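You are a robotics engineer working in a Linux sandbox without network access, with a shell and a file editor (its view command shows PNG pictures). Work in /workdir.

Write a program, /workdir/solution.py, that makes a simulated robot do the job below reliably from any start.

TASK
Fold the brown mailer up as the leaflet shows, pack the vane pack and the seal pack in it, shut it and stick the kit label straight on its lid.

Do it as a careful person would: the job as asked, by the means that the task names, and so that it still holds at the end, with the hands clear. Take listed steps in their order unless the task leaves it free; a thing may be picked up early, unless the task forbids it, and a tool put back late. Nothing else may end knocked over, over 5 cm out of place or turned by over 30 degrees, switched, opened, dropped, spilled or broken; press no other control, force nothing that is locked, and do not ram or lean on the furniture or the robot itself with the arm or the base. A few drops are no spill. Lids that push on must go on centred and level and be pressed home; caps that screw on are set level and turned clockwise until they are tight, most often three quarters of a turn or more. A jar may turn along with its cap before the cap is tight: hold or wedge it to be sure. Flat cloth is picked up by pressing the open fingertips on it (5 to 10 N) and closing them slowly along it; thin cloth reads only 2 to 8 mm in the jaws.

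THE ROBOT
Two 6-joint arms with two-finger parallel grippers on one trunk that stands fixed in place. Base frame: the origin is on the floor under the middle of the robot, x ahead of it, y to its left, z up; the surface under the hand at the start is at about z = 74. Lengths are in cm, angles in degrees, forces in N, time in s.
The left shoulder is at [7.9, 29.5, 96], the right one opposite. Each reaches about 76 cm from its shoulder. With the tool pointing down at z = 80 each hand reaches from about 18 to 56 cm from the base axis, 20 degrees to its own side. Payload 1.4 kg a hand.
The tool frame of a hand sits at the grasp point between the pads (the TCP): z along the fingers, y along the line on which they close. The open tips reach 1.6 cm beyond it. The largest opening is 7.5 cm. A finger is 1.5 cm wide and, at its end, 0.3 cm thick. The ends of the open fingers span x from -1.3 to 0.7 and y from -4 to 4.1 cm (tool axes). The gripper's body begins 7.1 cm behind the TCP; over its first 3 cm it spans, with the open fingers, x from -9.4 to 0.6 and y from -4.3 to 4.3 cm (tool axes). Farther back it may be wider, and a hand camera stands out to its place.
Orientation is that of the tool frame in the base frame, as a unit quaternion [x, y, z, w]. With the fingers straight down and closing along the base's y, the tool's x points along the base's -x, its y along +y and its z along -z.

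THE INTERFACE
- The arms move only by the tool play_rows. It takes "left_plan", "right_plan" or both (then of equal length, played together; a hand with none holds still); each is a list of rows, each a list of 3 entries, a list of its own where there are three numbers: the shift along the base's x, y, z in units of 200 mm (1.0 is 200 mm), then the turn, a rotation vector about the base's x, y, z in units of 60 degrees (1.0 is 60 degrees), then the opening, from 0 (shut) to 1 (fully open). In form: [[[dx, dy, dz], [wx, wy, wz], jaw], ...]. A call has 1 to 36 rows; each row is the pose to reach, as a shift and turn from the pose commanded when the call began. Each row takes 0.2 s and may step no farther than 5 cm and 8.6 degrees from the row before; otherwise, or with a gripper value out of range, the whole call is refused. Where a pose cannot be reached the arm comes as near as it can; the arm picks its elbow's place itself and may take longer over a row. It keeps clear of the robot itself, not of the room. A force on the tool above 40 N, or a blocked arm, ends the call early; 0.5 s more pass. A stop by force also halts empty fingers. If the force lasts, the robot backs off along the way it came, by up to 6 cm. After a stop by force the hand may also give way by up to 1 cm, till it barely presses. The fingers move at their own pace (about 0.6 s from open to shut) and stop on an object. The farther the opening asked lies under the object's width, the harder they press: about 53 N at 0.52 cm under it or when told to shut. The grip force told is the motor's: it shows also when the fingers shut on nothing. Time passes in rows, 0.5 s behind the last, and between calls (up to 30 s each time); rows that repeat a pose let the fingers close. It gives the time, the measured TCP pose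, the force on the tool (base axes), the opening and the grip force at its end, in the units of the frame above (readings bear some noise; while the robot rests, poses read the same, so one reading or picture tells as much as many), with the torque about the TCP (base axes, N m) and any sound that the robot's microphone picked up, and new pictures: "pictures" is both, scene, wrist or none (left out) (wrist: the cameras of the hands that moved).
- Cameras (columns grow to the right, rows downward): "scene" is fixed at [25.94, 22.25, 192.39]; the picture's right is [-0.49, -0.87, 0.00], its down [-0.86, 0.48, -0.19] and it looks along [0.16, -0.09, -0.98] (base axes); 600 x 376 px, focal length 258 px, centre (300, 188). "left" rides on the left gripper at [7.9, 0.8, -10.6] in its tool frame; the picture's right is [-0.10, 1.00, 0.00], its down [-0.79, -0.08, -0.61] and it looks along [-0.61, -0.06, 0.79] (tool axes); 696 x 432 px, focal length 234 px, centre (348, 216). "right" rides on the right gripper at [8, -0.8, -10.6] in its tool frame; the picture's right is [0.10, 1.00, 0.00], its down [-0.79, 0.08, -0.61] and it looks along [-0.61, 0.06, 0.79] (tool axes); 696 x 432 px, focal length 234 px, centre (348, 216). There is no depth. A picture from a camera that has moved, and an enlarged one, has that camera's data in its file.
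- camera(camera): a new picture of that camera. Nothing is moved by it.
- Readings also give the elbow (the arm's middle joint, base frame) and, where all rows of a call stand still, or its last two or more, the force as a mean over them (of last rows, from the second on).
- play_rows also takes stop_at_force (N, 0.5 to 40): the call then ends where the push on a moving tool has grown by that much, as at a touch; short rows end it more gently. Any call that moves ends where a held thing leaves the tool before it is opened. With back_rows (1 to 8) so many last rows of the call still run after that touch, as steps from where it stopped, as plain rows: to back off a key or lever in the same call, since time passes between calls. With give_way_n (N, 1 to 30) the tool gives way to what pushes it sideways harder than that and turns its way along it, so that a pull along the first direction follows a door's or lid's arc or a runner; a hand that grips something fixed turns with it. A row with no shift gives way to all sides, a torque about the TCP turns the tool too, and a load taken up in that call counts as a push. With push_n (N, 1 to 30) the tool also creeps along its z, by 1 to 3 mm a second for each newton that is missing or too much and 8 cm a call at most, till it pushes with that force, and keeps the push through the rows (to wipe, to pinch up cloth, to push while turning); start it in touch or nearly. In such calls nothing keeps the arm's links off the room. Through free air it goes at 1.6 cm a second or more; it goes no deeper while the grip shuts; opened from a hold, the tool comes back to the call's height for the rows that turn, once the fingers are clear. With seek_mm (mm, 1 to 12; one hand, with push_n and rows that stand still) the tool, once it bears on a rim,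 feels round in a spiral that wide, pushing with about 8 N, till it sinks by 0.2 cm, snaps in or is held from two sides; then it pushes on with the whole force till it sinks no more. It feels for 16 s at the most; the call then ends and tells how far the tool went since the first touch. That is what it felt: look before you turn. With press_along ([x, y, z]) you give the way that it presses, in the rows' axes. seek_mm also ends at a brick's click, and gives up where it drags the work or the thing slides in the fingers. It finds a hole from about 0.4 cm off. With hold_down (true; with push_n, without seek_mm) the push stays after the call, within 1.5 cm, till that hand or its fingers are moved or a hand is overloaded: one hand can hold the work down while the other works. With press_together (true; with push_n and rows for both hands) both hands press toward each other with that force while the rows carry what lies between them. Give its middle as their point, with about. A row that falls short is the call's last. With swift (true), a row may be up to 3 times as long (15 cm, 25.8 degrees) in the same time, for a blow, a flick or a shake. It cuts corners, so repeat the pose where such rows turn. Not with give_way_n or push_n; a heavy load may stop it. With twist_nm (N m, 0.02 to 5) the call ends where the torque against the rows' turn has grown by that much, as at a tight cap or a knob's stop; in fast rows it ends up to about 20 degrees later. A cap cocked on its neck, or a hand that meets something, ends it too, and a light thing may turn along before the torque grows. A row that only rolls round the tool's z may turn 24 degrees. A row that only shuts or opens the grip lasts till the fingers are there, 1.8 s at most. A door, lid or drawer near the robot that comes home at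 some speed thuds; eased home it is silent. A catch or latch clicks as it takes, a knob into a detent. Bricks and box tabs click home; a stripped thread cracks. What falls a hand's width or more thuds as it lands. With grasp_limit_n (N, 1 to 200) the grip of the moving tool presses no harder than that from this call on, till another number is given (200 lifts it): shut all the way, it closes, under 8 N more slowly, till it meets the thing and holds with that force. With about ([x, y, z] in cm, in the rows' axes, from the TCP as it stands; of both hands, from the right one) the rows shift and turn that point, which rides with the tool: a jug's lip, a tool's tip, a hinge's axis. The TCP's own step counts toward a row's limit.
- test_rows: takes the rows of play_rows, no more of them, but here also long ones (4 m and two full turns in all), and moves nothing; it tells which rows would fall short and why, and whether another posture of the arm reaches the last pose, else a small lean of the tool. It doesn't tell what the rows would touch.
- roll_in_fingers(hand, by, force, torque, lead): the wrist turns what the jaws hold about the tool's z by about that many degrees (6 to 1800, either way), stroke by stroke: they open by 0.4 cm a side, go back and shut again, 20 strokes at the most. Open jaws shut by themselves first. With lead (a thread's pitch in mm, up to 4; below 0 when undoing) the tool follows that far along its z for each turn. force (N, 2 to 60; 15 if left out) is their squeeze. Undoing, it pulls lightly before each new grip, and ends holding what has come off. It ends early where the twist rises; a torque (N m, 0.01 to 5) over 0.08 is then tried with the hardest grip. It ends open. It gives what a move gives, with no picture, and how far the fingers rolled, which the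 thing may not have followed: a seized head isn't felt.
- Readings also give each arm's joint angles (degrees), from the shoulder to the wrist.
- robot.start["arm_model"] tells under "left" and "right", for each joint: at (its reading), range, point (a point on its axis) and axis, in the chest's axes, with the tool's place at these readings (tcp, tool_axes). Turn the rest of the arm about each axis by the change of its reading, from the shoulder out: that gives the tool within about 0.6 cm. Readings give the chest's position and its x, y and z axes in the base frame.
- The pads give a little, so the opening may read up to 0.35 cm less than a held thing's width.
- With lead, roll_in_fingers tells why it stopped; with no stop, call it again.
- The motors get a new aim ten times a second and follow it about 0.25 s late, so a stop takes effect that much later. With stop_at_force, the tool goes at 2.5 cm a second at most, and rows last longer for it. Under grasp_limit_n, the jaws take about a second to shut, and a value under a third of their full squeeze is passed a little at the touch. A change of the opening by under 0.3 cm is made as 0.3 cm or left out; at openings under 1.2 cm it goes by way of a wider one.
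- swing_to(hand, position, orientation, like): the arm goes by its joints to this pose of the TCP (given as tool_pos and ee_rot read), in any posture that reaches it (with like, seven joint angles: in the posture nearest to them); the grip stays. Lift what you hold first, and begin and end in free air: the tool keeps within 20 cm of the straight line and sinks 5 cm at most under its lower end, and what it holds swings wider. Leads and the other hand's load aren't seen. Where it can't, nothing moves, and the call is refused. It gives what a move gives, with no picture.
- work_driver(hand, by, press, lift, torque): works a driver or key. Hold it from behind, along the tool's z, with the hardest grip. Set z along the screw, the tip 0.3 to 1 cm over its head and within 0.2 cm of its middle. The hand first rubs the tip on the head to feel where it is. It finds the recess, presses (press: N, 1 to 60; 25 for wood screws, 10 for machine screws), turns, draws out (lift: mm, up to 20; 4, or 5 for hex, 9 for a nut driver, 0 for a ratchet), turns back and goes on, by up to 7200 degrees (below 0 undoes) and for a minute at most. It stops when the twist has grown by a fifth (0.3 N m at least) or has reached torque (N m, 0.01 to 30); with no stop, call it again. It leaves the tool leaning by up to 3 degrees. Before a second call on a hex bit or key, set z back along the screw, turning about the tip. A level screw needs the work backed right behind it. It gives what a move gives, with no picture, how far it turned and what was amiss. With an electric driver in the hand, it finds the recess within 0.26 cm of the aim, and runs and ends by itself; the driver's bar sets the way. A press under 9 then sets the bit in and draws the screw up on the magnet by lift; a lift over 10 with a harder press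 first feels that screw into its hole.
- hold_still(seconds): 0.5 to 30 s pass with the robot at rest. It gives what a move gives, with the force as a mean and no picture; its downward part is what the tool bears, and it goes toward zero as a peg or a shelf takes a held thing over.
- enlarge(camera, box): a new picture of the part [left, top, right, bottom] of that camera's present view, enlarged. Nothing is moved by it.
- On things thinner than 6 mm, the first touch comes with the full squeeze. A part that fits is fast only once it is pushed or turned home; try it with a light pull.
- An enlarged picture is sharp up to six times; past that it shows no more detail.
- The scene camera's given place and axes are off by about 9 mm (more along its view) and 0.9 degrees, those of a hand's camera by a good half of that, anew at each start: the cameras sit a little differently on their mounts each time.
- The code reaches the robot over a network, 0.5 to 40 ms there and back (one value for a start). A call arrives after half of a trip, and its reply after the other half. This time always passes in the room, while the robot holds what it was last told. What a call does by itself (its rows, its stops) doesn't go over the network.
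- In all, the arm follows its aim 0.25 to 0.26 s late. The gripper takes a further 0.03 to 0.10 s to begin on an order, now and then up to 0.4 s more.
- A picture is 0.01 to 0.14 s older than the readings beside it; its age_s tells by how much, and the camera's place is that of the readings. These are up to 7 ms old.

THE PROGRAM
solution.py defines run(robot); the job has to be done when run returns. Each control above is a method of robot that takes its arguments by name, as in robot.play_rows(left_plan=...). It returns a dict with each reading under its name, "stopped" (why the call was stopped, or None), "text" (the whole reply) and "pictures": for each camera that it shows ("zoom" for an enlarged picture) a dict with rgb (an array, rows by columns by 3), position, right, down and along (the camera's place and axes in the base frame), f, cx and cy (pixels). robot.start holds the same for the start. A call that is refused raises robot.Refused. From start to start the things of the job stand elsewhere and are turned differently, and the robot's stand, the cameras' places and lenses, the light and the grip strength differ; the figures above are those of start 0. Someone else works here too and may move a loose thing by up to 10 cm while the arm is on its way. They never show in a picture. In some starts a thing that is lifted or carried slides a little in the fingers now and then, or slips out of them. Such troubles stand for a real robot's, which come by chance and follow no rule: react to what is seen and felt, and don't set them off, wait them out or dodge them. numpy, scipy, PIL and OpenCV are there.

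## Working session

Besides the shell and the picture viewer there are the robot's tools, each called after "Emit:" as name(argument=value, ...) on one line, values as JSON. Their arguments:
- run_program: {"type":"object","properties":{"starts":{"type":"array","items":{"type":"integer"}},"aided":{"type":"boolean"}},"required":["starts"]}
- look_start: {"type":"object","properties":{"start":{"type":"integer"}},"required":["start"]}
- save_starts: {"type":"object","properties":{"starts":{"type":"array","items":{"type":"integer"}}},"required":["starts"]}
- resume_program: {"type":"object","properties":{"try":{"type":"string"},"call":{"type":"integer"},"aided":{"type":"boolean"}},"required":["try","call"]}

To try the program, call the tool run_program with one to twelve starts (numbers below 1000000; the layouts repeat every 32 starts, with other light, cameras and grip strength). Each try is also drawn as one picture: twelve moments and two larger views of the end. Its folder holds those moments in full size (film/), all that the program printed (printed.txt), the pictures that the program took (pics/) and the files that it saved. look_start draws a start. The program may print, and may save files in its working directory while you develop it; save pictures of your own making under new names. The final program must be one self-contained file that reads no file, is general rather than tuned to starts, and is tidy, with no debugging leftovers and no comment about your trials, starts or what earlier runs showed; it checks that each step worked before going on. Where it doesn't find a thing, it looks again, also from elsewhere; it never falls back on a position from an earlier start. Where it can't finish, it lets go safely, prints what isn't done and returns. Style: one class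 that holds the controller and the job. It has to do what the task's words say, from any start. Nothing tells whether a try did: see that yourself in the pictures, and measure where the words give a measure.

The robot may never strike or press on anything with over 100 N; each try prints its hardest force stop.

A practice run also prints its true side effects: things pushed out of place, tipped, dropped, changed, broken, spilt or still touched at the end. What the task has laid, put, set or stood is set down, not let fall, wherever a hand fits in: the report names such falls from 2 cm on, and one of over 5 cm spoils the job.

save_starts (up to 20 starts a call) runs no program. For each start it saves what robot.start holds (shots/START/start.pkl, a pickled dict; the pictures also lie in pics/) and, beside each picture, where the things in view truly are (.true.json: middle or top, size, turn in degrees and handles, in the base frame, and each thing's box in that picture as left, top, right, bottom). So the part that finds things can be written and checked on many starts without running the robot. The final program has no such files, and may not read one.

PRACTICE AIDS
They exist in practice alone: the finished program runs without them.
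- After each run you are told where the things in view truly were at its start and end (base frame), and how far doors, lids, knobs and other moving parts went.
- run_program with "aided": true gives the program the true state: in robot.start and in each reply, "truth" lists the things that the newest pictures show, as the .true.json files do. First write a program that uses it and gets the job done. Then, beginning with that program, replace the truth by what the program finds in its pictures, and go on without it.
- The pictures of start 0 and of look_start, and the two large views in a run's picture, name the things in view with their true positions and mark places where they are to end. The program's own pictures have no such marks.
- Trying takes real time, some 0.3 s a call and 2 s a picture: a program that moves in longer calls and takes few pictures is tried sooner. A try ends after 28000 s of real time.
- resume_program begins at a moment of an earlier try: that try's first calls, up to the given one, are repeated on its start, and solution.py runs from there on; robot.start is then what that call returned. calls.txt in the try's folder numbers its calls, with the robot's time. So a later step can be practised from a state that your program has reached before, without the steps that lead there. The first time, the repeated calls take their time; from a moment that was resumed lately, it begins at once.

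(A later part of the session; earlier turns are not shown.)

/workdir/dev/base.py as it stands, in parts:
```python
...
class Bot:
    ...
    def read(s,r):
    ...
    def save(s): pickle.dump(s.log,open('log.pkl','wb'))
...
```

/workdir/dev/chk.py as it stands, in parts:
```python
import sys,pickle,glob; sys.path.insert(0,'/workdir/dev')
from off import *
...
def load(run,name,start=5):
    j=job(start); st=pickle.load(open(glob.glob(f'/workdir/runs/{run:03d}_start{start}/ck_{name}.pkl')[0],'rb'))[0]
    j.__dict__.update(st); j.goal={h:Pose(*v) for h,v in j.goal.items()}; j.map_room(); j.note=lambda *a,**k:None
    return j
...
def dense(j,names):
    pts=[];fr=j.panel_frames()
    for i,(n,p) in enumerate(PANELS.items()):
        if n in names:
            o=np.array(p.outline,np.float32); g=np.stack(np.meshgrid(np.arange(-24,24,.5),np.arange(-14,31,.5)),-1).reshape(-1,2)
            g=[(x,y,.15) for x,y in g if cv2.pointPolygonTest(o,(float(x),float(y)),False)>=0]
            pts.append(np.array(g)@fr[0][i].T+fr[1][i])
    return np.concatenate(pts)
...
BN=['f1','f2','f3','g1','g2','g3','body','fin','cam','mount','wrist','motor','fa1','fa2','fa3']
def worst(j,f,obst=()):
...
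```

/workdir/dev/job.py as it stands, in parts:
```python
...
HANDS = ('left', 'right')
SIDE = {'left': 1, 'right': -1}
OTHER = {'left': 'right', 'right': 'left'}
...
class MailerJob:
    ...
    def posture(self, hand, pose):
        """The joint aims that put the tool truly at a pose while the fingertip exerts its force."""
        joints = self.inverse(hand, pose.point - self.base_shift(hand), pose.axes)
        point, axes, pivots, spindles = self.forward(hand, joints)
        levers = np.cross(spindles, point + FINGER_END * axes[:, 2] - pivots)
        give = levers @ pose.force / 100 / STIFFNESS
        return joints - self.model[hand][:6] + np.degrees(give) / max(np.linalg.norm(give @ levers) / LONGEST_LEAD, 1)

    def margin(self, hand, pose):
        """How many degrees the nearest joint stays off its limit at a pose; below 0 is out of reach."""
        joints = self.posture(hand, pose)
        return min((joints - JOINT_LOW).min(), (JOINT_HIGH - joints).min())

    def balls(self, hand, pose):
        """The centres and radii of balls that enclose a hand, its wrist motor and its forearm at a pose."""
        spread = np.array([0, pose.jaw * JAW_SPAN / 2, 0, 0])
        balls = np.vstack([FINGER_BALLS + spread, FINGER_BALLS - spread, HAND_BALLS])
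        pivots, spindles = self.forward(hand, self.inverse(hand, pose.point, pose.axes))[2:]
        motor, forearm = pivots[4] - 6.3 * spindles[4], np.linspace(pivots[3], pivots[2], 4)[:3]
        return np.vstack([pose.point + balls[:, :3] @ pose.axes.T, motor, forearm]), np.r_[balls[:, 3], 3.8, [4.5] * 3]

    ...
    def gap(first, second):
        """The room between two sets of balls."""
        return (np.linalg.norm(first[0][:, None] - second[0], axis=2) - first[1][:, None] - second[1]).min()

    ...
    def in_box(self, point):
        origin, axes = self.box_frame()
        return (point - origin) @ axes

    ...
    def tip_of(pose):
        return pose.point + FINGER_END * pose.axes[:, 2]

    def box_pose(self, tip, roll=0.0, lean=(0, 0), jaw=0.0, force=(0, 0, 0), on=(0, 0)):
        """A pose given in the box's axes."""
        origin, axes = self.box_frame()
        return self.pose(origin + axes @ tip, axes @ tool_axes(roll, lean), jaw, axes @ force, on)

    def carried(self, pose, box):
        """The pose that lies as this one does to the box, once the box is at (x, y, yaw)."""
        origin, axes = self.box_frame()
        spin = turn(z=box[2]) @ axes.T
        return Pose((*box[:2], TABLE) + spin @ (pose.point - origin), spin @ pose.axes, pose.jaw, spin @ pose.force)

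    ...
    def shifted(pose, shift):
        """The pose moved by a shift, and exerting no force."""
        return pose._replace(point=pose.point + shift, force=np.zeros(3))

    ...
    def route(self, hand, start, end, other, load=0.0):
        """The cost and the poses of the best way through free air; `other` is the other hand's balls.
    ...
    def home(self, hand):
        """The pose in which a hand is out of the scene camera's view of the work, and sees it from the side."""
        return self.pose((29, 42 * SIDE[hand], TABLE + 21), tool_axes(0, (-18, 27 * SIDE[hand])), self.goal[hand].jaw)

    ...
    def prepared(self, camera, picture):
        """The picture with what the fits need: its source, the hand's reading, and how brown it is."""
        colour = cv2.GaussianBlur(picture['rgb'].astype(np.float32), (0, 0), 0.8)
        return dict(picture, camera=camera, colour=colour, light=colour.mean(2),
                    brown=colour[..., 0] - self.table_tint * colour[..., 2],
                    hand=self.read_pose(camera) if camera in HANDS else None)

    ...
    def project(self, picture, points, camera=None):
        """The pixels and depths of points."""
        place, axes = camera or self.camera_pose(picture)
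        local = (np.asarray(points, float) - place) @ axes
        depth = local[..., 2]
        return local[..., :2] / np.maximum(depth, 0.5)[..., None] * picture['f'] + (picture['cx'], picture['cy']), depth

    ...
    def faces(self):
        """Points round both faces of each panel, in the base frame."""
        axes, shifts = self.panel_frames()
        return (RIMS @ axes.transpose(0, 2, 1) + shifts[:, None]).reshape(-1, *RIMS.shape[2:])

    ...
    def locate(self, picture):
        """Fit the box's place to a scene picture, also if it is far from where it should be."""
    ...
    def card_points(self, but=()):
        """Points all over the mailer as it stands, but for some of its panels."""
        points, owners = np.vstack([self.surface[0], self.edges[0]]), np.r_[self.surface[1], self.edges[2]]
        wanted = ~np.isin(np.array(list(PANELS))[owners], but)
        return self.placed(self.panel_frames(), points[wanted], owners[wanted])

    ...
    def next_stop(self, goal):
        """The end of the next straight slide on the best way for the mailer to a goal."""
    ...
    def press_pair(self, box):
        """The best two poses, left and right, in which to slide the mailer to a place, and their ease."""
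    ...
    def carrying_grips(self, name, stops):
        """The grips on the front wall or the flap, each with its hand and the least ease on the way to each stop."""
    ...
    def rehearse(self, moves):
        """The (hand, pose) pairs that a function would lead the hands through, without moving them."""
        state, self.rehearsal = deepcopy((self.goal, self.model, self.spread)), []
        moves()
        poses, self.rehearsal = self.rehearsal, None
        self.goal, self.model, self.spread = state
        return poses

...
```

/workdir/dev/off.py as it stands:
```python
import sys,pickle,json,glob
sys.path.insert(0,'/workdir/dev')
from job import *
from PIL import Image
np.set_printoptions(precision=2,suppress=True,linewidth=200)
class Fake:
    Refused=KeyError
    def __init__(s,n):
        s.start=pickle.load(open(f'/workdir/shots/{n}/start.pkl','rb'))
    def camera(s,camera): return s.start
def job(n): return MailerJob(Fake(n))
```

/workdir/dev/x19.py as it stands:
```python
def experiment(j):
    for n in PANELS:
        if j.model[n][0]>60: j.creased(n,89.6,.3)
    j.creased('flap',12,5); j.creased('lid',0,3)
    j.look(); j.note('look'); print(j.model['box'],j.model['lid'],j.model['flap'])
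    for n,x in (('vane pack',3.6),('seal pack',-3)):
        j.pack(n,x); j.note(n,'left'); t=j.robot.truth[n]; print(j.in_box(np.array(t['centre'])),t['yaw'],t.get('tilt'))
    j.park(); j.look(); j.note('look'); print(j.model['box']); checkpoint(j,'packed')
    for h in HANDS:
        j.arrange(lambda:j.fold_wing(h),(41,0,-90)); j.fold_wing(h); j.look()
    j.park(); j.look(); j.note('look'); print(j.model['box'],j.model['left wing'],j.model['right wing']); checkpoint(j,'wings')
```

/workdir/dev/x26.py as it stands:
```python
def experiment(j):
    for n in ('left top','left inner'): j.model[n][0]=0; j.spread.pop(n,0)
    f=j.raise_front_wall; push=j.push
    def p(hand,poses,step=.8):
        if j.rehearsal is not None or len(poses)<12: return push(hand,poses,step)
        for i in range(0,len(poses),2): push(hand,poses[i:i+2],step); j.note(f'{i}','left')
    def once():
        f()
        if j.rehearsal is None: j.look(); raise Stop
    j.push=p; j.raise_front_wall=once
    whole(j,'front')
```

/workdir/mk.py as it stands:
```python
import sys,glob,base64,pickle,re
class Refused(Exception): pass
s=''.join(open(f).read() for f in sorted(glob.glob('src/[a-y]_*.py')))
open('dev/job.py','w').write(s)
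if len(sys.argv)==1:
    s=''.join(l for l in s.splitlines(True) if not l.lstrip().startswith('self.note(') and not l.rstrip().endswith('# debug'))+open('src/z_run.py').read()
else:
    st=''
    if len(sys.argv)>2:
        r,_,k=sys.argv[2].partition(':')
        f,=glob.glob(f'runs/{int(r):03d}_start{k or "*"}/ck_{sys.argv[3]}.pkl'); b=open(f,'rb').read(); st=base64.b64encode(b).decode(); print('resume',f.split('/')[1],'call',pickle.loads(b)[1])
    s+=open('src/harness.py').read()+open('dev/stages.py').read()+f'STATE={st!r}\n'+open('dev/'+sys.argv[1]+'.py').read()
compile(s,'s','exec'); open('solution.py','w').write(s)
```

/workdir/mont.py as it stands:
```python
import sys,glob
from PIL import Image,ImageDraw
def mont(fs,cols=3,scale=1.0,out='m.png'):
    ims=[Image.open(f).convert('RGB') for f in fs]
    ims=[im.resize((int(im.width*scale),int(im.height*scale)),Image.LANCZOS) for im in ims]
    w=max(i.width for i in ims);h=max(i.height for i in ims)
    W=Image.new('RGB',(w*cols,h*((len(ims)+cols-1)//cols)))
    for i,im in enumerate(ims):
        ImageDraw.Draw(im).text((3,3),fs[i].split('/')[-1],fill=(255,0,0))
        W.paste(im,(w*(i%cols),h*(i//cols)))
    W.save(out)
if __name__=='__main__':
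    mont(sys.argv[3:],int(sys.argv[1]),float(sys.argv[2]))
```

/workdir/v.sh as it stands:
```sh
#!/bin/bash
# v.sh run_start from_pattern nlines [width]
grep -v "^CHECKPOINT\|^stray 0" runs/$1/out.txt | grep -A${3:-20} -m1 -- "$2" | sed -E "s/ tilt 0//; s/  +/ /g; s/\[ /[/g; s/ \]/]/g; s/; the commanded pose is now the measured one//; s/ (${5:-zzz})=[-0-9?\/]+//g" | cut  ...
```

View /workdir/m.png

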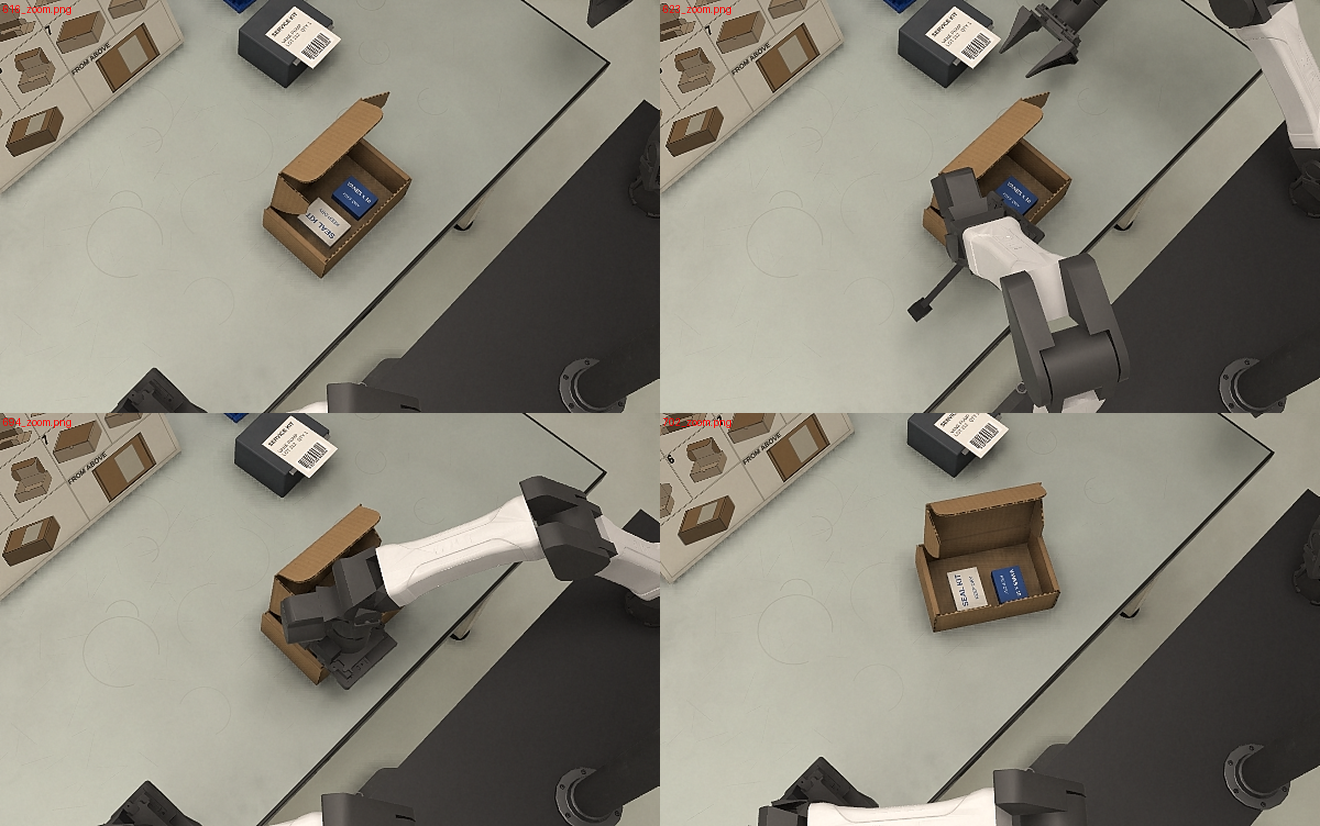

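```bash
cd /workdir && python mk.py && cat > /tmp/t.py <<'E'
import sys; sys.path.insert(0,'/workdir/dev')
from chk import *
j=load(112,'look19',9)
OB=('lid','flap','left wing','right wing')
print(j.model['box'],j.model['left'],j.model['right'])
def rep_(h,p,tag=''):
    c,r=j.balls(h,p); 
    o=[]
    for n in OB+('left top','right top'):
        v=KDTree(dense(j,[n])).query(c)[0]-r; o.append(f'{n}:{v.min():.1f}{BN[v.argmin()]}')
    print(tag,' '.join(o),'motor',j.in_box(c[11]),'wrist',j.in_box(c[10]),j.posture(h,p).round())
for hand in HANDS:
  side=-SIDE[hand]
  for lean,ly in((35,0),(45,0),(35,-10),(45,-10),(55,0)):
    g=j.box_pose((6*side,-6.15,4.3),90+90*side,(lean*side,ly),0.6)
    rep_(hand,g,f'{hand} {lean} {ly}'); rep_(hand,j.shifted(g,-4.5*g.axes[:,2]),'  over')
j=load(112,'look22',9)
stops=list(np.linspace(j.model['box'],(39,4,-102),4)[1:])
G=j.carrying_grips('front',stops); G.sort(key=lambda g:-g[2].min())
for h,g,e in G[:6]:
    print(h,j.in_box(j.tip_of(g)),e); rep_(h,g)
E
python /tmp/t.py
```

```text
[ 40.     0.1  -90.19] [-0.28 -0.28  1.53  1.4   0.41  0.05  0.43 -0.15  0.01 -0.05  0.07 -1.16 -0.31 -0.36 -0.27] [-0.62 -0.36  1.39 -4.24  0.38  3.97 -0.3  -0.   -0.14  0.14 -0.53  0.03 -0.1   0.06  0.21]
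left 35 0 lid:4.6motor flap:0.5motor left wing:1.8f3 right wing:15.6fin left top:0.7f2 right top:14.4f3 motor [-9.79 -1.09 23.9 ] wrist [-12.83  -6.15  21.73] [-33.  20. 129.   7.  28.  51.]
  over lid:6.8f3 flap:3.1fin left wing:1.9f3 right wing:18.1fin left top:1.2f1 right top:17.5f1 motor [-12.7   -0.81  27.36] wrist [-15.42  -6.15  25.42] [-29.  12. 128.  18.  30.  56.]
left 45 0 lid:5.2motor flap:2.6motor left wing:1.8f3 right wing:17.3f3 left top:0.1f2 right top:15.0f1 motor [-13.21  -1.01  22.87] wrist [-15.76  -6.15  20.28] [-28.  20. 135.  -3.  38.  52.]
  over lid:7.3f3 flap:4.5fin left wing:2.9f3 right wing:20.0f3 left top:0.6f1 right top:18.1f1 motor [-16.83  -0.63  25.62] wrist [-18.94  -6.15  23.46] [-23.  12. 135.   9.  40.  59.]
left 35 -10 lid:8.0motor flap:3.3motor left wing:3.0f3 right wing:16.9fin left top:0.8f2 right top:14.6f3 motor [-9.7  -4.83 24.59] wrist [-12.78  -9.34  21.46] [-37.  16. 138.  -7.  21.  47.]
  over lid:8.7f3 flap:5.8fin left wing:3.8f3 right wing:19.4f3 left top:1.5f1 right top:17.6f1 motor [-12.51  -5.33  28.09] wrist [-15.35 -10.08  25.08] [-33.   5. 140.   3.  22.  51.]
left 45 -10 lid:8.2f3 flap:4.7motor left wing:3.0f3 right wing:18.0f1 left top:0.2f2 right top:15.1f1 motor [-13.16  -4.79  23.63] wrist [-15.69  -9.28  20.02] [-32.  17. 144. -20.  31.  48.]
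  over lid:9.2f3 flap:7.0fin left wing:4.6f3 right wing:20.9f1 left top:0.9f1 right top:18.3f1 motor [-16.67  -5.12  26.48] wrist [-18.85  -9.98  23.14] [-26.   5. 147.  -8.  34.  53.]
left 55 0 lid:6.6motor flap:5.0motor left wing:2.1f3 right wing:17.9f1 left top:-0.6f2 right top:15.1f1 motor [-16.32  -1.01  21.34] wrist [-18.38  -6.15  18.34] [-24.  23. 140. -15.  48.  52.]
  over lid:8.0f3 flap:6.5fin left wing:4.2f3 right wing:20.9f1 left top:0.2f1 right top:18.7f1 motor [-20.54  -0.47  23.17] wrist [-22.07  -6.15  20.92] [-17.  15. 139.   0.  51.  62.]
right 35 0 lid:4.7motor flap:0.5motor left wing:12.4fin right wing:5.2motor left top:14.5g3 right top:0.7g2 motor [ 9.73 -1.14 23.95] wrist [12.83 -6.15 21.73] [ 31.  25. 122.  17. -30. -58.]
  over lid:6.8g3 flap:3.1fin left wing:15.6g3 right wing:5.9g3 left top:17.5g1 right top:1.2g1 motor [12.63 -0.87 27.41] wrist [15.42 -6.15 25.42] [ 27.  18. 121.  26. -31. -62.]
right 45 0 lid:5.2motor flap:2.5motor left wing:14.4g3 right wing:4.7motor left top:15.0g1 right top:0.1g2 motor [13.15 -1.08 22.94] wrist [15.76 -6.15 20.28] [ 27.  25. 127.   7. -40. -59.]
  over lid:7.3g3 flap:4.5fin left wing:17.4g3 right wing:5.4g3 left top:18.2g1 right top:0.6g1 motor [16.75 -0.69 25.69] wrist [18.94 -6.15 23.46] [ 21.  18. 127.  18. -42. -66.]
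right 35 -10 lid:8.1motor flap:3.3motor left wing:13.4fin right wing:8.1g3 left top:14.6g3 right top:0.8g2 motor [ 9.64 -4.9  24.62] wrist [12.78 -9.34 21.46] [ 34.  21. 132.   1. -23. -54.]
  over lid:8.7g3 flap:5.8fin left wing:16.3g3 right wing:7.7g3 left top:17.6g1 right top:1.5g1 motor [12.45 -5.39 28.12] wrist [ 15.35 -10.08  25.08] [ 31.  11. 134.  11. -25. -58.]
right 45 -10 lid:8.2g3 flap:4.7motor left wing:14.9g3 right wing:7.7g3 left top:15.1g1 right top:0.2g2 motor [13.1  -4.86 23.67] wrist [15.69 -9.28 20.02] [ 29.  21. 138. -10. -33. -55.]
  over lid:9.2g3 flap:7.0fin left wing:18.0g1 right wing:7.3g3 left top:18.3g1 right top:0.9g1 motor [16.6  -5.19 26.54] wrist [18.85 -9.98 23.14] [ 24.  11. 140.   0. -36. -60.]
right 55 0 lid:6.6motor flap:5.0motor left wing:15.5g3 right wing:4.3motor left top:15.1g1 right top:-0.6g2 motor [16.26 -1.09 21.43] wrist [18.38 -6.15 18.34] [ 22.  27. 132.  -4. -50. -59.]
  over lid:8.0g3 flap:6.5fin left wing:18.4g1 right wing:5.2g3 left top:18.7g1 right top:0.2g1 motor [20.46 -0.54 23.28] wrist [22.07 -6.15 20.92] [ 16.  21. 132.  10. -53. -68.]
right [-3.   -6.19  3.8 ] [1.77 1.77 1.77]
 lid:6.3motor flap:2.7wrist left wing:2.1g3 right wing:5.0cam left top:2.2g3 right top:7.7cam motor [-12.62  -2.86  22.06] wrist [-7.4  -6.37 22.  ] [ 52.  55.  68.  61.   0. -39.]
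left [ 3.   -6.19  3.8 ] [1.74 1.74 1.33]
 lid:5.8motor flap:2.5motor left wing:5.0cam right wing:2.1f3 left top:7.7cam right top:2.2f3 motor [12.29 -2.42 22.07] wrist [ 7.4  -6.37 22.  ] [-56.  50.  76.  51.  -1.  37.]
right [ 0.   -6.19  3.8 ] [0.92 0.92 0.92]
 lid:5.3motor flap:1.0motor left wing:2.7fin right wing:4.4cam left top:4.5g3 right top:6.9cam motor [-9.48 -2.66 22.07] wrist [-4.4  -6.37 22.  ] [ 50.  49.  78.  56.   0. -42.]
right [-3.   -6.19  3.8 ] [0.41 0.41 0.41]
 lid:6.3motor flap:0.8motor left wing:3.8fin right wing:4.7cam left top:4.9g3 right top:2.4cam motor [-3.79 -2.53 24.32] wrist [ 0.7  -6.37 22.15] [ 46.  37. 101.  26. -16. -43.]
right [ 0.   -6.19  3.8 ] [0.16 0.16 0.16]
 lid:6.0motor flap:0.6motor left wing:5.6fin right wing:4.3body left top:7.5g3 right top:3.1cam motor [-0.6  -2.29 24.24] wrist [ 3.7  -6.37 22.15] [ 43.  33. 107.  24. -17. -46.]
left [-3.   -6.19  3.8 ] [0.14 0.14 0.14]
 lid:6.0motor flap:3.5wrist left wing:5.5cam right wing:2.7wrist left top:6.0f1 right top:0.8fin motor [13.35 -2.69 16.32] wrist [ 8.68 -6.34 18.43] [-57.  63.  61.  74. -15.  33.]
```

```bash
cd /workdir && python - <<'E'
import glob,re,numpy as np
for f in sorted(glob.glob('runs/098_start*/out.txt')+glob.glob('runs/1[01]*_start*/out.txt')):
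    step=None;box=None;carry=False;o=[]
    for l in open(f):
        if l.startswith('====='): step=' '.join(l.split()[-4:-2])
        m=re.match(r'LOOK \d+ #\d+ box \[(.*?)\] err \[(.*?)\]',l)
        if m: box=np.array(m[1].split(),float)-np.array(m[2].split(),float)
        if 'pinch front' in l and step and('wing' in step or 'flap' in step) and box is not None:
            m=re.search(r'box \[(.*?), (.*?)\] (\S+) .*?([lr]) \[(.*?)\] want \[(.*?)\]',l)
            w=np.array(m[6].split(),float)
            if abs(abs(w[0])-6)<.1:
                d=np.array([float(m[1]),float(m[2]),float(m[3])])-box; o.append(f'{step[:7]}{d.round(1)}')
        if re.search(r'#\d+ (30|60|105) ',l) and step and 'wing' in step:
            k=step[0]+'w'; a=re.search(r'lid=(-?\d+)',l); b=re.search(k+r'=(-?\d+)',l); o.append(f"{a[1] if a else 0}/{b[1] if b else 0}")
    if o: print(f[5:-8],re.sub(r' +',' ',' '.join(o)))
E
```

```text
098_start0 the fla[-0.1 0. 1. ] left wi[0.1 0. 0. ] 12/23 13/58 5/115 right w[-0.1 0. 1. ] 12/19 15/55 5/118
098_start2 the fla[0.1 0. 0. ] left wi[0.1 0.1 0. ] 13/21 14/55 4/115 right w[-0.1 0. 0. ] 12/19 12/54 4/114
098_start4 the fla[0. 0. 0.] left wi[0. 0. 0.] 13/20 15/52 5/114 right w[-0.1 -0. 0. ] 14/22 19/39 22/18 right w[0. 0. 0.] 11/37 12/69 4/116
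108_start12 the fla[-0.2 0.1 1. ] left wi[ 0. -0. 0.] 13/21 12/60 4/114 right w[-0.1 0. 0. ] 13/18 16/52 3/120
108_start13 the fla[-0.1 0.1 1. ] left wi[0.1 0. 0. ] 10/18 11/57 4/113 right w[0.1 0. 0. ] 12/20 14/57 4/117
108_start8 the fla[-0.1 0. 0. ] left wi[0.1 0. 0. ] 12/18 12/58 4/116 right w[-0.2 0. 1. ] 9/10 10/14 21/16 right w[ 0. -0. 0.] 15/24 16/44 5/119
112_start1 the fla[-0.2 0. 1. ] left wi[-0.1 0. 0. ] 13/21 14/57 5/115 right w[-0.1 0.1 0. ] 0/12 16/37 6/114
112_start2 the fla[-0.1 0. 1. ] left wi[0.1 0. 0. ] 13/21 14/57 5/115 right w[-0.1 0. 0. ] 13/18 14/56 5/120
112_start3 the fla[-0.1 0. 0. ] left wi[0.1 0.1 0. ] 14/21 13/58 5/113 right w[-0.2 0. 1. ] 12/19 13/53 5/112
112_start9 the fla[ 0.1 -0.6 0. ] left wi[-0.1 0. 0. ] 14/25 14/62 5/114 right w[ 0.3 -1. 0. ] 16/23 22/39 23/18 right w[ 2.3 -3.8 -1. ] 18/23 20/27 22/23 right w[ 0. -0.5 1. ] 15/37 15/74 5/120
```

```bash
cd /workdir && python - <<'E'
import glob,re,numpy as np
np.set_printoptions(precision=1,suppress=True)
for f in sorted(glob.glob('runs/098_start*/out.txt')+glob.glob('runs/1[01]*_start*/out.txt')):
    step=None;o=[]
    for l in open(f):
        if l.startswith('====='): step=' '.join(l.split()[-4:-2])
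        m=re.match(r'LOOK \d+ #\d+ box \[(.*?)\] err \[(.*?)\]',l)
        if m: box=np.array(m[1].split(),float);err=np.array(m[2].split(),float); lid=re.search(r'lid=(\S+)',l); 
        if re.search(r'#\d+ (30|60) ',l) and step and 'wing' in step:
            k=step[0]+'w'; a=re.search(r'lid=(-?\d+)',l); b=re.search(k+r'=(-?\d+)',l)
            m=re.search(r'box \[(.*?), (.*?)\] (\S+) .*?([lr]) \[(.*?)\] want \[(.*?)\]',l)
            g,w=np.array(m[5].split(),float),np.array(m[6].split(),float); d=(g-w)*(np.sign(w[0]),1,1)
            bd=np.array([float(m[1]),float(m[2]),float(m[3])])-box
            if ' 30 ' in l: o.append(f'\n {f[5:-8]} {k} {box.round()} {lid[1] if lid else ""}')
            o.append(f"| {a[1] if a else 0}/{b[1] if b else 0} d{d} b{bd}")
    if o: print(re.sub(r' +',' ',' '.join(o)),end='')
E
```

```text
 098_start0 lw [ 37. -2. -95.] | 12/23 d[ 0.1 -0.2 -0.4] b[-0.1 0.1 1.7] | 13/58 d[-0.1 -0.3 -0.3] b[-0.1 0.2 2.7] 
 098_start0 rw [ 35. -7. -100.] | 12/19 d[-0.3 0.2 -0.1] b[ 0. -0.1 0.2] | 15/55 d[-0.3 0.1 -0.1] b[-0.1 -0.1 -0.8]
 098_start2 lw [ 44. 13. -80.] | 13/21 d[-0.1 -0. -0. ] b[-0.4 0.2 1.3] | 14/55 d[-0.2 -0.1 0.1] b[-0.5 0.3 2.3] 
 098_start2 rw [ 35. 6. -78.] | 12/19 d[ 0. -0. -0.2] b[-0.6 -0.2 -0.5] | 12/54 d[-0.1 -0.1 -0.2] b[-0.7 -0.3 -1.5]
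 098_start4 lw [ 39. 2. -90.] -5/-7 | 13/20 d[-0.2 -0.3 -0.5] b[-0.1 0.2 0.6] | 15/52 d[-0.1 -0.3 -0.4] b[-0.2 0.3 1.6] 
 098_start4 rw [ 40. 0. -84.] | 14/22 d[-0.4 0. -0.2] b[-0.2 0.1 -0.9] | 19/39 d[0. 0.4 0.3] b[-0.4 0. -1.9] 
 098_start4 rw [ 40. 0. -84.] | 11/37 d[-0.3 -0.3 -0.1] b[-0.1 0.1 -0.7] | 12/69 d[-0.5 -0.4 -0.2] b[-0.2 0. -0.7]
 108_start12 lw [ 39. 4. -89.] -6/-8 | 13/21 d[ 0. -0.3 -0.3] b[-0.2 0.3 0.7] | 12/60 d[-0.3 -0.5 -0.5] b[-0.3 0.4 1.7] 
 108_start12 rw [ 36. 8. -78.] | 13/18 d[-0.1 0.2 -0.2] b[-0.5 0. -1. ] | 16/52 d[-0.1 0.3 -0.2] b[-0.5 0. -1. ]
 108_start13 lw [ 41. 2. -90.] -8/-9 | 10/18 d[-0. 0. -0.2] b[0.1 0. 1.1] | 11/57 d[-0.2 -0.2 -0.3] b[0. 0. 1.1] 
 108_start13 rw [ 41. -2. -90.] | 12/20 d[-0.3 0.1 -0.2] b[ 0. -0.2 -1.3] | 14/57 d[-0.4 -0.1 -0.2] b[-0.1 -0.3 -2.3]
 108_start8 lw [ 37. 6. -96.] -7/-9 | 12/18 d[ 0.1 -0. -0.4] b[-0.1 0. 0.8] | 12/58 d[-0.1 -0.3 -0.5] b[-0.2 0.1 1.8] 
 108_start8 rw [ 41. 3. -84.] | 9/10 d[-0.3 1.2 0.3] b[-0.3 -0.3 -0.3] | 10/14 d[0.8 2.7 0.7] b[-0.3 -0.3 -0.3] 
 108_start8 rw [ 37. 10. -72.] 4/3 | 15/24 d[-0.4 0.3 -0.2] b[-0.3 -0.4 -1.1] | 16/44 d[0.1 0.9 0.3] b[-0.4 -0.5 -2.1]
 112_start1 lw [ 36. 4. -95.] | 13/21 d[ 0.1 -0.2 -0.4] b[-0.3 0.3 0.4] | 14/57 d[-0.1 -0.4 -0.2] b[-0.5 0.4 1.4] 
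 112_start1 rw [ 40. 0. -89.] | 0/12 d[0.8 1.3 0.9] b[-0.1 0.3 0. ] | 16/37 d[0.2 0.8 0.8] b[-0.2 0.3 0. ]
 112_start2 lw [ 38. 6. -84.] | 13/21 d[-0.1 -0.1 -0.3] b[-0.3 0.1 1.9] | 14/57 d[-0.1 -0.3 -0.2] b[-0.5 0.2 1.9] 
 112_start2 rw [ 35. 6. -78.] | 13/18 d[-0.2 -0. -0.2] b[-0.8 -0.2 -1.3] | 14/56 d[-0.3 0. -0.2] b[-0.8 -0.2 -1.3]
 112_start3 lw [ 38. 6. -84.] | 14/21 d[ 0.1 -0.2 -0.4] b[-0.2 0.4 1.6] | 13/58 d[-0.1 -0.2 -0.4] b[-0.3 0.5 1.6] 
 112_start3 rw [ 36. -2. -90.] | 12/19 d[-0.2 0. -0.2] b[-0.4 0.1 -1.4] | 13/53 d[-0.2 -0. -0.1] b[-0.5 0. -2.4]
 112_start9 lw [ 40. -0. -91.] | 14/25 d[ 0.1 -0.2 -0.7] b[-0.7 0.3 2.1] | 14/62 d[-0.1 -0.4 -0.4] b[-0.7 0.4 2.1] 
 112_start9 rw [ 40. -0. -90.] | 16/23 d[-0.1 -0.1 -0.3] b[-0.3 -1. -2.5] | 22/39 d[0.2 0.7 0.5] b[-0.4 -1.1 -2.5] 
 112_start9 rw [ 40. 0. -90.] 5/3 | 18/23 d[0.6 1.3 0.8] b[ 1.3 -4. -5.8] | 20/27 d[1.9 2.5 1. ] b[ 1.1 -4.1 -5.8] 
 112_start9 rw [ 40. -0. -91.] 5/3 | 15/37 d[-0.4 -0.4 -0.1] b[-0.4 -0.5 0. ] | 15/74 d[-0.5 -0.6 -0.1] b[-0.6 -0.6 -1. ]
```

```bash
cd /workdir && for r in 112_start1 108_start8 098_start4; do ./v.sh $r "===== turning in the right wing" 9 230 "lt|li|rt|ri|flap|lw" | grep -v "^stray"; done; cat > /tmp/t.py <<'E'
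import sys; sys.path.insert(0,'/workdir/dev')
from chk import *
for run,st,box in((112,1,(40,0,-89)),(108,8,(41,3,-84)),(98,4,(40,0,-84)),(112,9,(40,0,-90)),(112,3,(36,-2,-90)),(108,13,(41,-2,-90))):
    j=load(run,'left_wing',st); j.model['box']=np.array(box,float)
    f=partial(j.fold_wing,'right')
    print(run,st,worst(j,f,('flap',)))
    print([j.posture(h,p).round().astype(int).tolist() for h,p in j.rehearse(f) if h=='right'][3:9:2])
E
python /tmp/t.py
```

```text
===== turning in the right wing clock 1446
here [36.03 4.35 -94.27] -4.0
place [41. 0. -90.] 0.9
carry front left [2.08 2.08 2.08 2.08 2.08 2.08]
1463 #814 pinch front rw=-1 box [35.7, 4.6] -94.0 l [2.98 -6.37 3.56] want [3. -6.18 3.8] F [-0.3 -0.02 1.6] w 0.21
LOOK 38 #823 box [40.1 0.5 -89.] err [0. -0.2 0.]
1491 #828 pinch front rw=-1 box [40.0, 0.8] -89.0 l [-6.25 -6.36 4.04] want [-6. -6.15 4.3] F [-1.02 -0.98 0.2] w 0.25
1495 #831 30 rw=12 box [40.0, 0.8] -89.0 r [13.42 6.89 12.91] want [12.67 5.54 12.] F [6.01 6.1 1.3] w 5.56
1496 #833 60 lid=16 rw=37 box [39.9, 0.8] -89.0 tilt 1 r [11.52 4.33 12.82] want [11.28 3.49 12.] F [3.83 1.73 3.5] w 5.59
1498 #835 105 lid=6 rw=114 box [39.9, 0.8] -89.0 r [7.16 3.83 12.84] want [8.07 4.08 12.] F [2.49 -0.54 2.] w 5.61
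===== turning in the right wing clock 1334
here [36.71 6.5 -94.82] -7.0
place [41. 2. -84.] 0.9
1348 #761 pinch front lid=-4 box [36.7, 6.3] -95.0 l [-2.92 -6.13 3.73] want [-3. -6.19 3.8] F [0.09 0.11 1.6] w 0.23
LOOK 29 #770 box [40.7 2.7 -83.7] err [-0. 0.2 0.3]
1374 #775 pinch front lid=-2 box [40.5, 2.5] -83.0 l [-6.16 -6.43 3.98] want [-6. -6.15 4.3] F [-0.57 0.26 0.] w 0.25
1379 #778 30 lid=9 rw=10 box [40.4, 2.4] -84.0 tilt 1 r [12.37 7.01 12.34] want [12.67 5.79 12.] F [-0.43 4.27 -0.7] w 5.55
1380 #780 60 lid=10 rw=14 box [40.4, 2.4] -84.0 tilt 1 r [12.11 6.41 12.7] want [11.28 3.74 12.] F [9.39 14.86 -2.5] w 5.53
1382 #782 105 lid=21 rw=16 box [40.3, 2.6] -83.0 r [8.37 6.29 12.7] want [8.07 4.33 12.] F [5.09 2.35 1.6] w 5.55
1388 #786 flat lid=14 rw=15 box [40.3, 2.6] -84.0 r [5.36 6.5 12.5] want [5.14 6.01 12.] F [1.22 -1.74 2.5] w 0.0
===== turning in the right wing clock 1004
place [41. 0. -84.] 2.554018636158272
1014 #666 pinch front lid=-2 box [38.6, 2.5] -89.0 l [-2.8 -6.26 3.64] want [-3. -6.18 3.8] F [-0.62 -2.19 1.] w 0.2
LOOK 25 #676 box [40.5 0.4 -84.1] err [-0. -0.2 -0.1]
1038 #682 pinch front lid=-2 box [40.4, 0.6] -84.0 l [-6.12 -6.44 4.1] want [-6. -6.15 4.3] F [-1.77 -0.62 -0.1] w 0.24
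1042 #685 30 lid=14 rw=22 box [40.3, 0.5] -85.0 tilt 1 r [12.28 5.76 11.79] want [12.67 5.72 12.] F [2.21 9.72 -2.7] w 5.47
1043 #687 60 lid=19 rw=39 box [40.1, 0.4] -86.0 tilt 1 r [11.29 4.1 12.28] want [11.28 3.66 12.] F [5.04 5.91 -1.7] w 5.47
1045 #689 105 lid=22 rw=18 box [40.1, 0.4] -86.0 tilt 1 r [7.99 5.82 13.43] want [8.07 4.25 12.] F [4.15 4.19 -0.2] w 5.47
1051 #693 flat lid=11 rw=23 box [40.1, 0.4] -85.0 r [5.49 6.24 12.6] want [5.14 5.93 12.] F [0.66 -2.38 2.8] w 0.0
1057 #698 wing lid=10 rw=23 box [39.3, 0.3] -90.0 r [12.06 4.6 12.51] want [12.13 4.19 12.] F [-0.48 -0.75 0.2] w 5.47
112 1 margin 7.9 r[ 5  5 12] | room 0.9 r[10  3 12]fin | card_l 1.3 l[-6 -6  4]motor | table 7.2 l[-6 -6  4]cam | gap 13.5 r[ 6  5 12]fin/g1 | card_r 3.8 r[ 5  5 12]cam
[[-1, 48, 92, 40, -62, 87], [1, 43, 103, 33, -62, 89], [4, 40, 108, 26, -62, 95]]
108 8 margin 6.1 r[ 5  6 12] | room 0.9 r[ 5  5 12]fin | card_l 1.5 l[-6 -6  4]motor | table 7.2 l[-6 -6  4]cam | gap 12.0 r[ 6  5 12]fin/g1 | card_r 3.7 r[ 5  5 12]cam
[[3, 53, 83, 43, -61, 89], [5, 47, 95, 36, -62, 91], [8, 44, 100, 28, -62, 96]]
98 4 margin 12.4 r[ 5  6 12] | room 2.7 r[16 13 12]fin | card_l 1.7 l[-6 -6  4]motor | table 7.2 l[-6 -6  4]cam | gap 11.8 r[ 6  5 12]fin/g1 | card_r 3.8 r[ 5  5 12]cam
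[[1, 50, 88, 44, -58, 82], [3, 45, 99, 37, -58, 83], [6, 42, 105, 30, -59, 89]]
112 9 margin 8.3 r[ 5  5 12] | room 4.1 r[16 13 12]f3 | card_l 0.9 l[-6 -6  4]motor | table 7.2 l[-6 -6  4]cam | gap 13.6 r[ 6  5 12]fin/g1 | card_r 3.7 r[ 5  5 12]cam
[[-1, 48, 94, 39, -61, 86], [1, 42, 105, 32, -61, 89], [4, 40, 109, 24, -61, 94]]
112 3 margin 7.4 r[ 5  6 12] | room 2.0 r[12  4 12]fin | card_l 1.4 l[-6 -6  4]motor | table 7.2 l[-6 -6  4]cam | gap 13.8 r[ 6  5 12]fin/g1 | card_r 4.0 r[ 5  5 12]cam
[[-5, 42, 106, 38, -61, 84], [-3, 37, 116, 32, -61, 86], [1, 34, 121, 23, -62, 92]]
108 13 margin 6.8 r[ 5  6 12] | room 2.2 r[16 13 12]motor | card_l 1.4 l[-6 -6  4]motor | table 7.2 l[-6 -6  4]cam | gap 12.8 r[ 6  5 12]fin/g1 | card_r 3.8 r[ 5  5 12]cam
[[-4, 49, 91, 44, -60, 87], [-3, 43, 102, 37, -60, 89], [1, 40, 107, 30, -61, 95]]
```

```bash
cd /workdir && cat > /tmp/t.py <<'E'
import sys; sys.path.insert(0,'/workdir/dev')
from chk import *
j=load(112,'look22',9)
goal=np.array((39,4,-102.))
stops=list(np.linspace(j.model['box'],j.next_stop(goal),4)[1:]); print(stops)
G=j.carrying_grips('front',stops); G.sort(key=lambda g:-g[2].min())
h,g,e=G[0]
def trace(a,b):
    cost,path=j.route(h,a,b,j.balls(OTHER[h],j.goal[OTHER[h]])); T=KDTree(j.card_points()); print('cost',cost)
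    for p in [a]+path:
        c,r=j.balls(h,p); v=T.query(c)[0]-r; print(j.in_box(j.tip_of(p)).round(1),round(v.min(),1),BN[v.argmin()],j.posture(h,p).round(),round(j.margin(h,p)))
g=j.carried(g,stops[-1]); j.model['box']=stops[-1]; o=j.shifted(g,-4.5*g.axes[:,2]); j.goal[h]=o
trace(o,j.home(h))
E
python /tmp/t.py
```

```text
[array([ 39.65,   1.03, -95.98]), array([ 39.32,   2.52, -98.99]), array([  39.,    4., -102.])]
cost 113.66010692798054
[-3.  -6.2  8.3] 1.8 g3 [ 56.  68.  31.  84.   0. -27.] 2
[-3.6 -6.  10.1] 1.9 g3 [ 56.  67.  29.  85.   0. -27.] 1
[-4.1 -5.8 12. ] 2.6 g3 [ 56.  65.  28.  85.   0. -27.] 1
[-4.5 -5.6 13.9] 1.9 g3 [ 56.  64.  26.  86.  -0. -27.] 0
[-4.9 -5.5 15.8] 1.9 g3 [ 56.  62.  25.  87.  -0. -27.] -1
[-5.1 -5.4 17.7] 2.4 g2 [ 56.  61.  23.  88.  -0. -27.] -2
[-5.3 -5.3 19.7] 2.7 g2 [ 56.  59.  21.  89.  -0. -27.] -3
[-5.5 -5.3 21.6] 3.0 g1 [ 56.  58.  19.  90.  -0. -27.] -5
[-5.5 -5.2 23.6] 3.8 g1 [ 56.  57.  17.  91.  -0. -27.] -7
[-2.9 -0.7 24.7] 3.1 g1 [ 49.  58.  12.  94.  -2. -28.] -12
[ 0.1  3.4 25.9] 3.6 f1 [ 43.  56.  12.  94.  -5. -30.] -12
[ 3.6  7.2 27.1] 5.9 f1 [ 36.  55.  12.  95.  -7. -31.] -12
[ 7.4 10.5 28.3] 8.8 f1 [ 29.  53.  12.  95.  -9. -33.] -12
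[11.5 13.4 29.4] 11.6 f1 [ 23.  52.  12.  96. -11. -34.] -12
[15.9 15.7 30.6] 15.2 f1 [ 16.  48.  17.  94. -13. -36.] -8
[20.4 17.6 31.8] 19.2 f1 [ 10.  45.  20.  93. -15. -37.] -7
[25.1 18.9 33. ] 23.3 f1 [  4.  42.  23.  92. -17. -38.] -6
[29.8 19.7 34.1] 27.4 f1 [ -3.  40.  25.  91. -19. -40.] -5
[34.5 20.  35.3] 31.5 f1 [ -9.  37.  27.  90. -21. -41.] -4
[39.1 19.7 36.4] 35.6 f1 [-16.  34.  30.  89. -24. -42.] -3
[43.6 19.  37.6] 39.5 f1 [-22.  32.  32.  89. -26. -44.] -3
[47.9 17.8 38.7] 43.2 f1 [-29.  29.  34.  88. -28. -45.] -2
[52.  16.1 39.8] 46.6 f1 [-35.  26.  36.  87. -30. -46.] -1
[55.8 14.1 41. ] 48.6 fa3 [-41.  24.  39.  87. -32. -48.] -1
[55.  12.8 37.4] 47.8 f1 [-41.  21.  49.  85. -32. -48.] 1
[53.9 11.1 33.8] 45.5 f1 [-41.  19.  59.  84. -32. -48.] 2
[52.6  8.9 30.3] 43.1 f1 [-41.  17.  69.  82. -32. -48.] 4
[51.   6.2 27. ] 40.8 f1 [-41.  15.  80.  81. -32. -47.] 5
[49.2  3.2 23.8] 38.5 f1 [-41.  13.  90.  79. -32. -47.] 7
[48.   1.3 22.3] 37.4 f1 [-41.  11.  95.  79. -32. -47.] 7
[47.4  0.3 21.4] 36.8 f1 [-41.  11.  98.  78. -32. -47.] 8
[47.1 -0.2 21. ] 36.6 f1 [-41.  10. 100.  78. -32. -47.] 8
```

```bash
cd /workdir && cat >> dev/chk.py <<'E'
import json,os
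from PIL import Image
def pics_of(run,start):
    d=f'/workdir/runs/{run:03d}_start{start}'
    C=[l.split() for l in open(d+'/calls.txt')]; P=sorted(glob.glob(d+'/pics/*.png'),key=lambda p:int(os.path.basename(p).split('_')[0]))
    P=[p for p in P if not os.path.basename(p).startswith('000')]; cam=[c for c in C if c[-1] in('camera','enlarge')]
    return {int(c[0]):p for c,p in zip(cam,P)}
def getpic(j,p,camera='scene'):
    d=json.load(open(p[:-4]+'.json')); return j.prepared(camera,dict(d,rgb=np.array(Image.open(p).convert('RGB'))))
E
cat > /tmp/t.py <<'E'
import sys,re; sys.path.insert(0,'/workdir/dev')
from chk import *
from PIL import Image
k=0
for run,st in((98,0),(98,4),(108,8),(108,12),(108,13),(112,1),(112,2),(112,3),(112,9)):
    L=open(f'/workdir/runs/{run:03d}_start{st}/out.txt').read().split('\n'); P=pics_of(run,st)
    for i,l in enumerate(L):
        if l.startswith('LOOK'): n=l.split()[1]
        if ' laid ' in l:
            c=int(re.search(r'#(\d+)',l)[1]); j=load(run,'look'+n,st); p=getpic(j,P[c+1]); b=j.model['box'].copy()
            j.locate(p); e=j.model['box']-b; print(run,st,b,'locate',e,re.search(r'box \[.*?\] \S+',l)[0])
            o=p['rgb'].copy()
            for c in j.faces()[1::2]:
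                u,d=j.project(p,c); cv2.polylines(o,[np.round((u-.5)*8).astype(np.int32)],True,(255,0,0),1,cv2.LINE_AA,3)
            Image.fromarray(o).save(f'/tmp/l{k:02d}.png'); k+=1
E
python /tmp/t.py; python mont.py 4 0.6 /tmp/l??.png
```

```text
98 0 [ 43.7    9.83 -15.19] locate [-0.07 -0.06 -0.46] box [43.7, 10.0] -15.0
98 4 [ 43.24   9.1  -37.16] locate [ 0.01  0.05 -0.01] box [43.3, 9.3] -37.0
108 8 [43.42  9.69  0.07] locate [-0.09 -0.16  0.82] box [43.3, 9.4] 1.0
108 12 [ 43.6   12.96 -69.91] locate [ 0.01  0.   -0.08] box [43.5, 13.3] -70.0
108 13 [43.25  8.94 -4.27] locate [-0.03  0.    0.03] box [43.4, 8.8] -4.0
112 1 [ 43.27  15.02 -75.54] locate [-0.01 -0.04 -0.34] box [43.4, 15.2] -76.0
112 2 [ 43.92   9.35 -66.64] locate [-0.09  0.   -0.24] box [43.6, 9.5] -66.0
112 2 [ 43.92   9.35 -66.64] locate [-1.95 -1.14  0.07] box [43.6, 9.5] -66.0
112 3 [ 43.33   9.1  -64.36] locate [-0.   -0.   -0.02] box [43.4, 9.3] -65.0
112 3 [ 43.33   9.1  -64.36] locate [-1.48 -1.77 -4.27] box [41.9, 7.6] -69.0
112 9 [ 43.29   9.57 -28.94] locate [-0.04 -0.01  0.17] box [38.5, 4.3] -106.0
```

View /workdir/m.png

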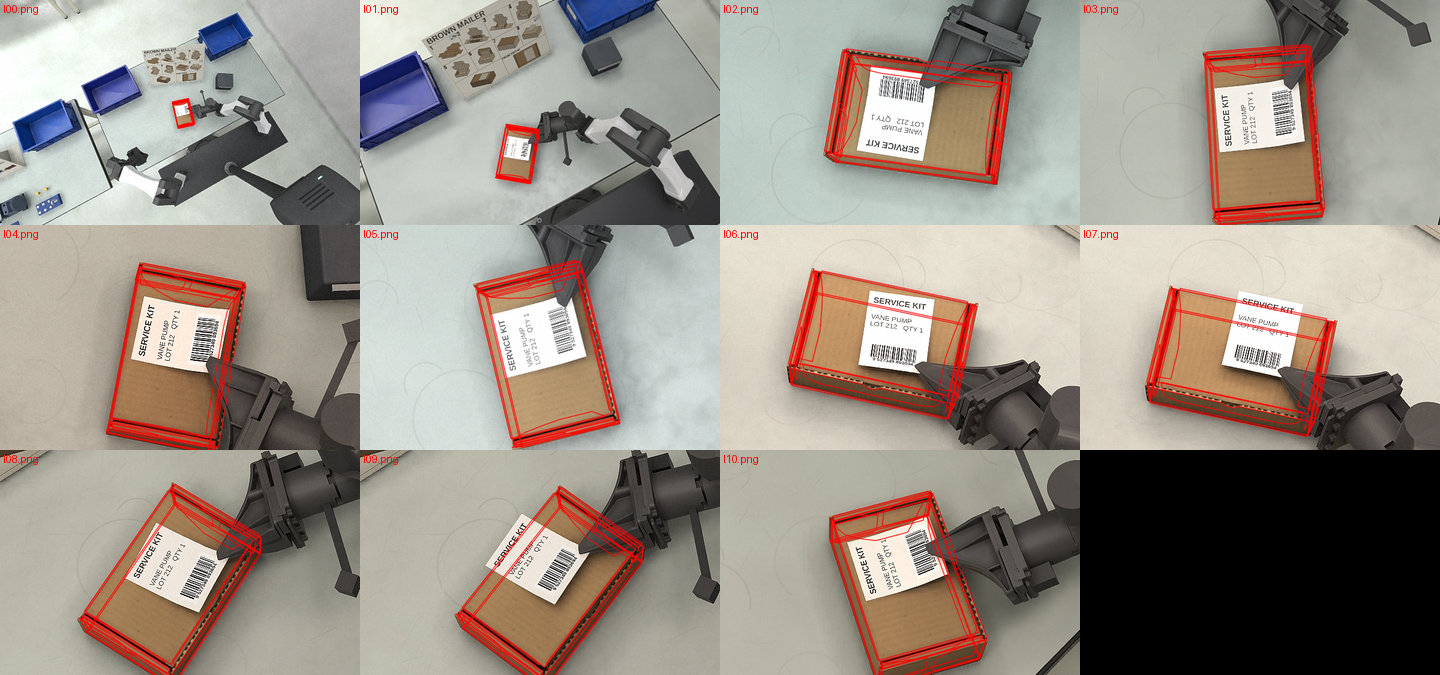

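```bash
cd /workdir && cat > /tmp/t.py <<'E'
import sys,re; sys.path.insert(0,'/workdir/dev')
from chk import *
j=load(112,'look25',9); P=pics_of(112,9); print({k:v[-14:] for k,v in P.items() if 700<k<720})
goal=j.next_stop(np.array([43,9,-24.])); print(goal)
f,e=j.press_pair(goal); print(e)
T=KDTree(j.card_points())
for h,p in f.items():
    c,r=j.balls(h,p); v=T.query(c)[0]-r
    print(h,j.in_box(j.tip_of(p)),j.posture(h,p).round(),v.round(1))
print(j.gap(*[j.balls(h,f[h]) for h in HANDS]))
E
python /tmp/t.py; grep -n "stopped\|40 N" runs/112_start9/printed.txt | head; ls runs/112_start9
```

```text
{701: 's/752_zoom.png', 703: 's/754_left.png', 705: '/756_right.png', 706: 's/757_zoom.png', 708: 's/759_zoom.png', 716: 's/767_zoom.png', 718: 's/769_left.png'}
[ 43.   9. -54.]
1.99
left [-7.  -3.5  6.7] [-23.  19. 121.  20.  10. -25.] [-0.1  1.5  3.7 -0.1  1.5  3.7  6.7  7.9 10.1 10.5 12.8 16.  20.4 26.3 33.2]
right [7.  3.5 6.7] [ 30.  28. 115.   8. -11.  29.] [ 0.   1.6  3.8  0.   1.6  3.8  6.5  7.8  6.1  8.9 12.5 16.4 19.9 26.7 33.8]
14.577813499251189
calls.txt
ck_back.pkl
ck_flap.pkl
ck_front.pkl
ck_label.pkl
ck_left_ears.pkl
ck_left_side.pkl
ck_left_wing.pkl
ck_lid.pkl
ck_look1.pkl
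ck_look10.pkl
ck_look11.pkl
ck_look12.pkl
ck_look13.pkl
ck_look14.pkl
ck_look15.pkl
ck_look16.pkl
ck_look17.pkl
ck_look18.pkl
ck_look19.pkl
ck_look2.pkl
ck_look20.pkl
ck_look21.pkl
ck_look22.pkl
ck_look23.pkl
ck_look24.pkl
ck_look25.pkl
ck_look26.pkl
ck_look27.pkl
ck_look28.pkl
ck_look29.pkl
ck_look3.pkl
ck_look4.pkl
ck_look5.pkl
ck_look6.pkl
ck_look7.pkl
ck_look8.pkl
ck_look9.pkl
ck_packing_seal.pkl
ck_packing_vane.pkl
ck_right_ears.pkl
ck_right_side.pkl
ck_right_wing.pkl
ck_seal_aside.pkl
ck_survey.pkl
ck_vane_aside.pkl
film
film.png
look01_0.jpg
look01_1.jpg
look01_2.jpg
look02_0.jpg
look02_1.jpg
look02_2.jpg
look03_0.jpg
look03_1.jpg
look03_2.jpg
look04_0.jpg
look04_1.jpg
look04_2.jpg
look05_0.jpg
look05_1.jpg
look05_2.jpg
look06_0.jpg
look06_1.jpg
look06_2.jpg
look07_0.jpg
look07_1.jpg
look07_2.jpg
look08_0.jpg
look08_1.jpg
look08_2.jpg
look09_0.jpg
look09_1.jpg
look09_2.jpg
look10_0.jpg
look10_1.jpg
look10_2.jpg
look11_0.jpg
look11_1.jpg
look11_2.jpg
look12_0.jpg
look12_1.jpg
look12_2.jpg
look13_0.jpg
look13_1.jpg
look13_2.jpg
look14_0.jpg
look14_1.jpg
look14_2.jpg
look15_0.jpg
look15_1.jpg
look15_2.jpg
look16_0.jpg
look16_1.jpg
look16_2.jpg
look17_0.jpg
look17_1.jpg
look17_2.jpg
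look18_0.jpg
look18_1.jpg
look18_2.jpg
look19_0.jpg
look19_1.jpg
look19_2.jpg
look20_0.jpg
look20_1.jpg
look20_2.jpg
look21_0.jpg
look21_1.jpg
look21_2.jpg
look22_0.jpg
look22_1.jpg
look22_2.jpg
look23_0.jpg
look23_1.jpg
look23_2.jpg
look24_0.jpg
look24_1.jpg
look24_2.jpg
look25_0.jpg
look25_1.jpg
look25_2.jpg
look26_0.jpg
look26_1.jpg
look26_2.jpg
look27_0.jpg
look27_1.jpg
look27_2.jpg
look28_0.jpg
look28_1.jpg
look28_2.jpg
look29_0.jpg
look29_1.jpg
look29_2.jpg
out.txt
pics
printed.txt
solution.py
```

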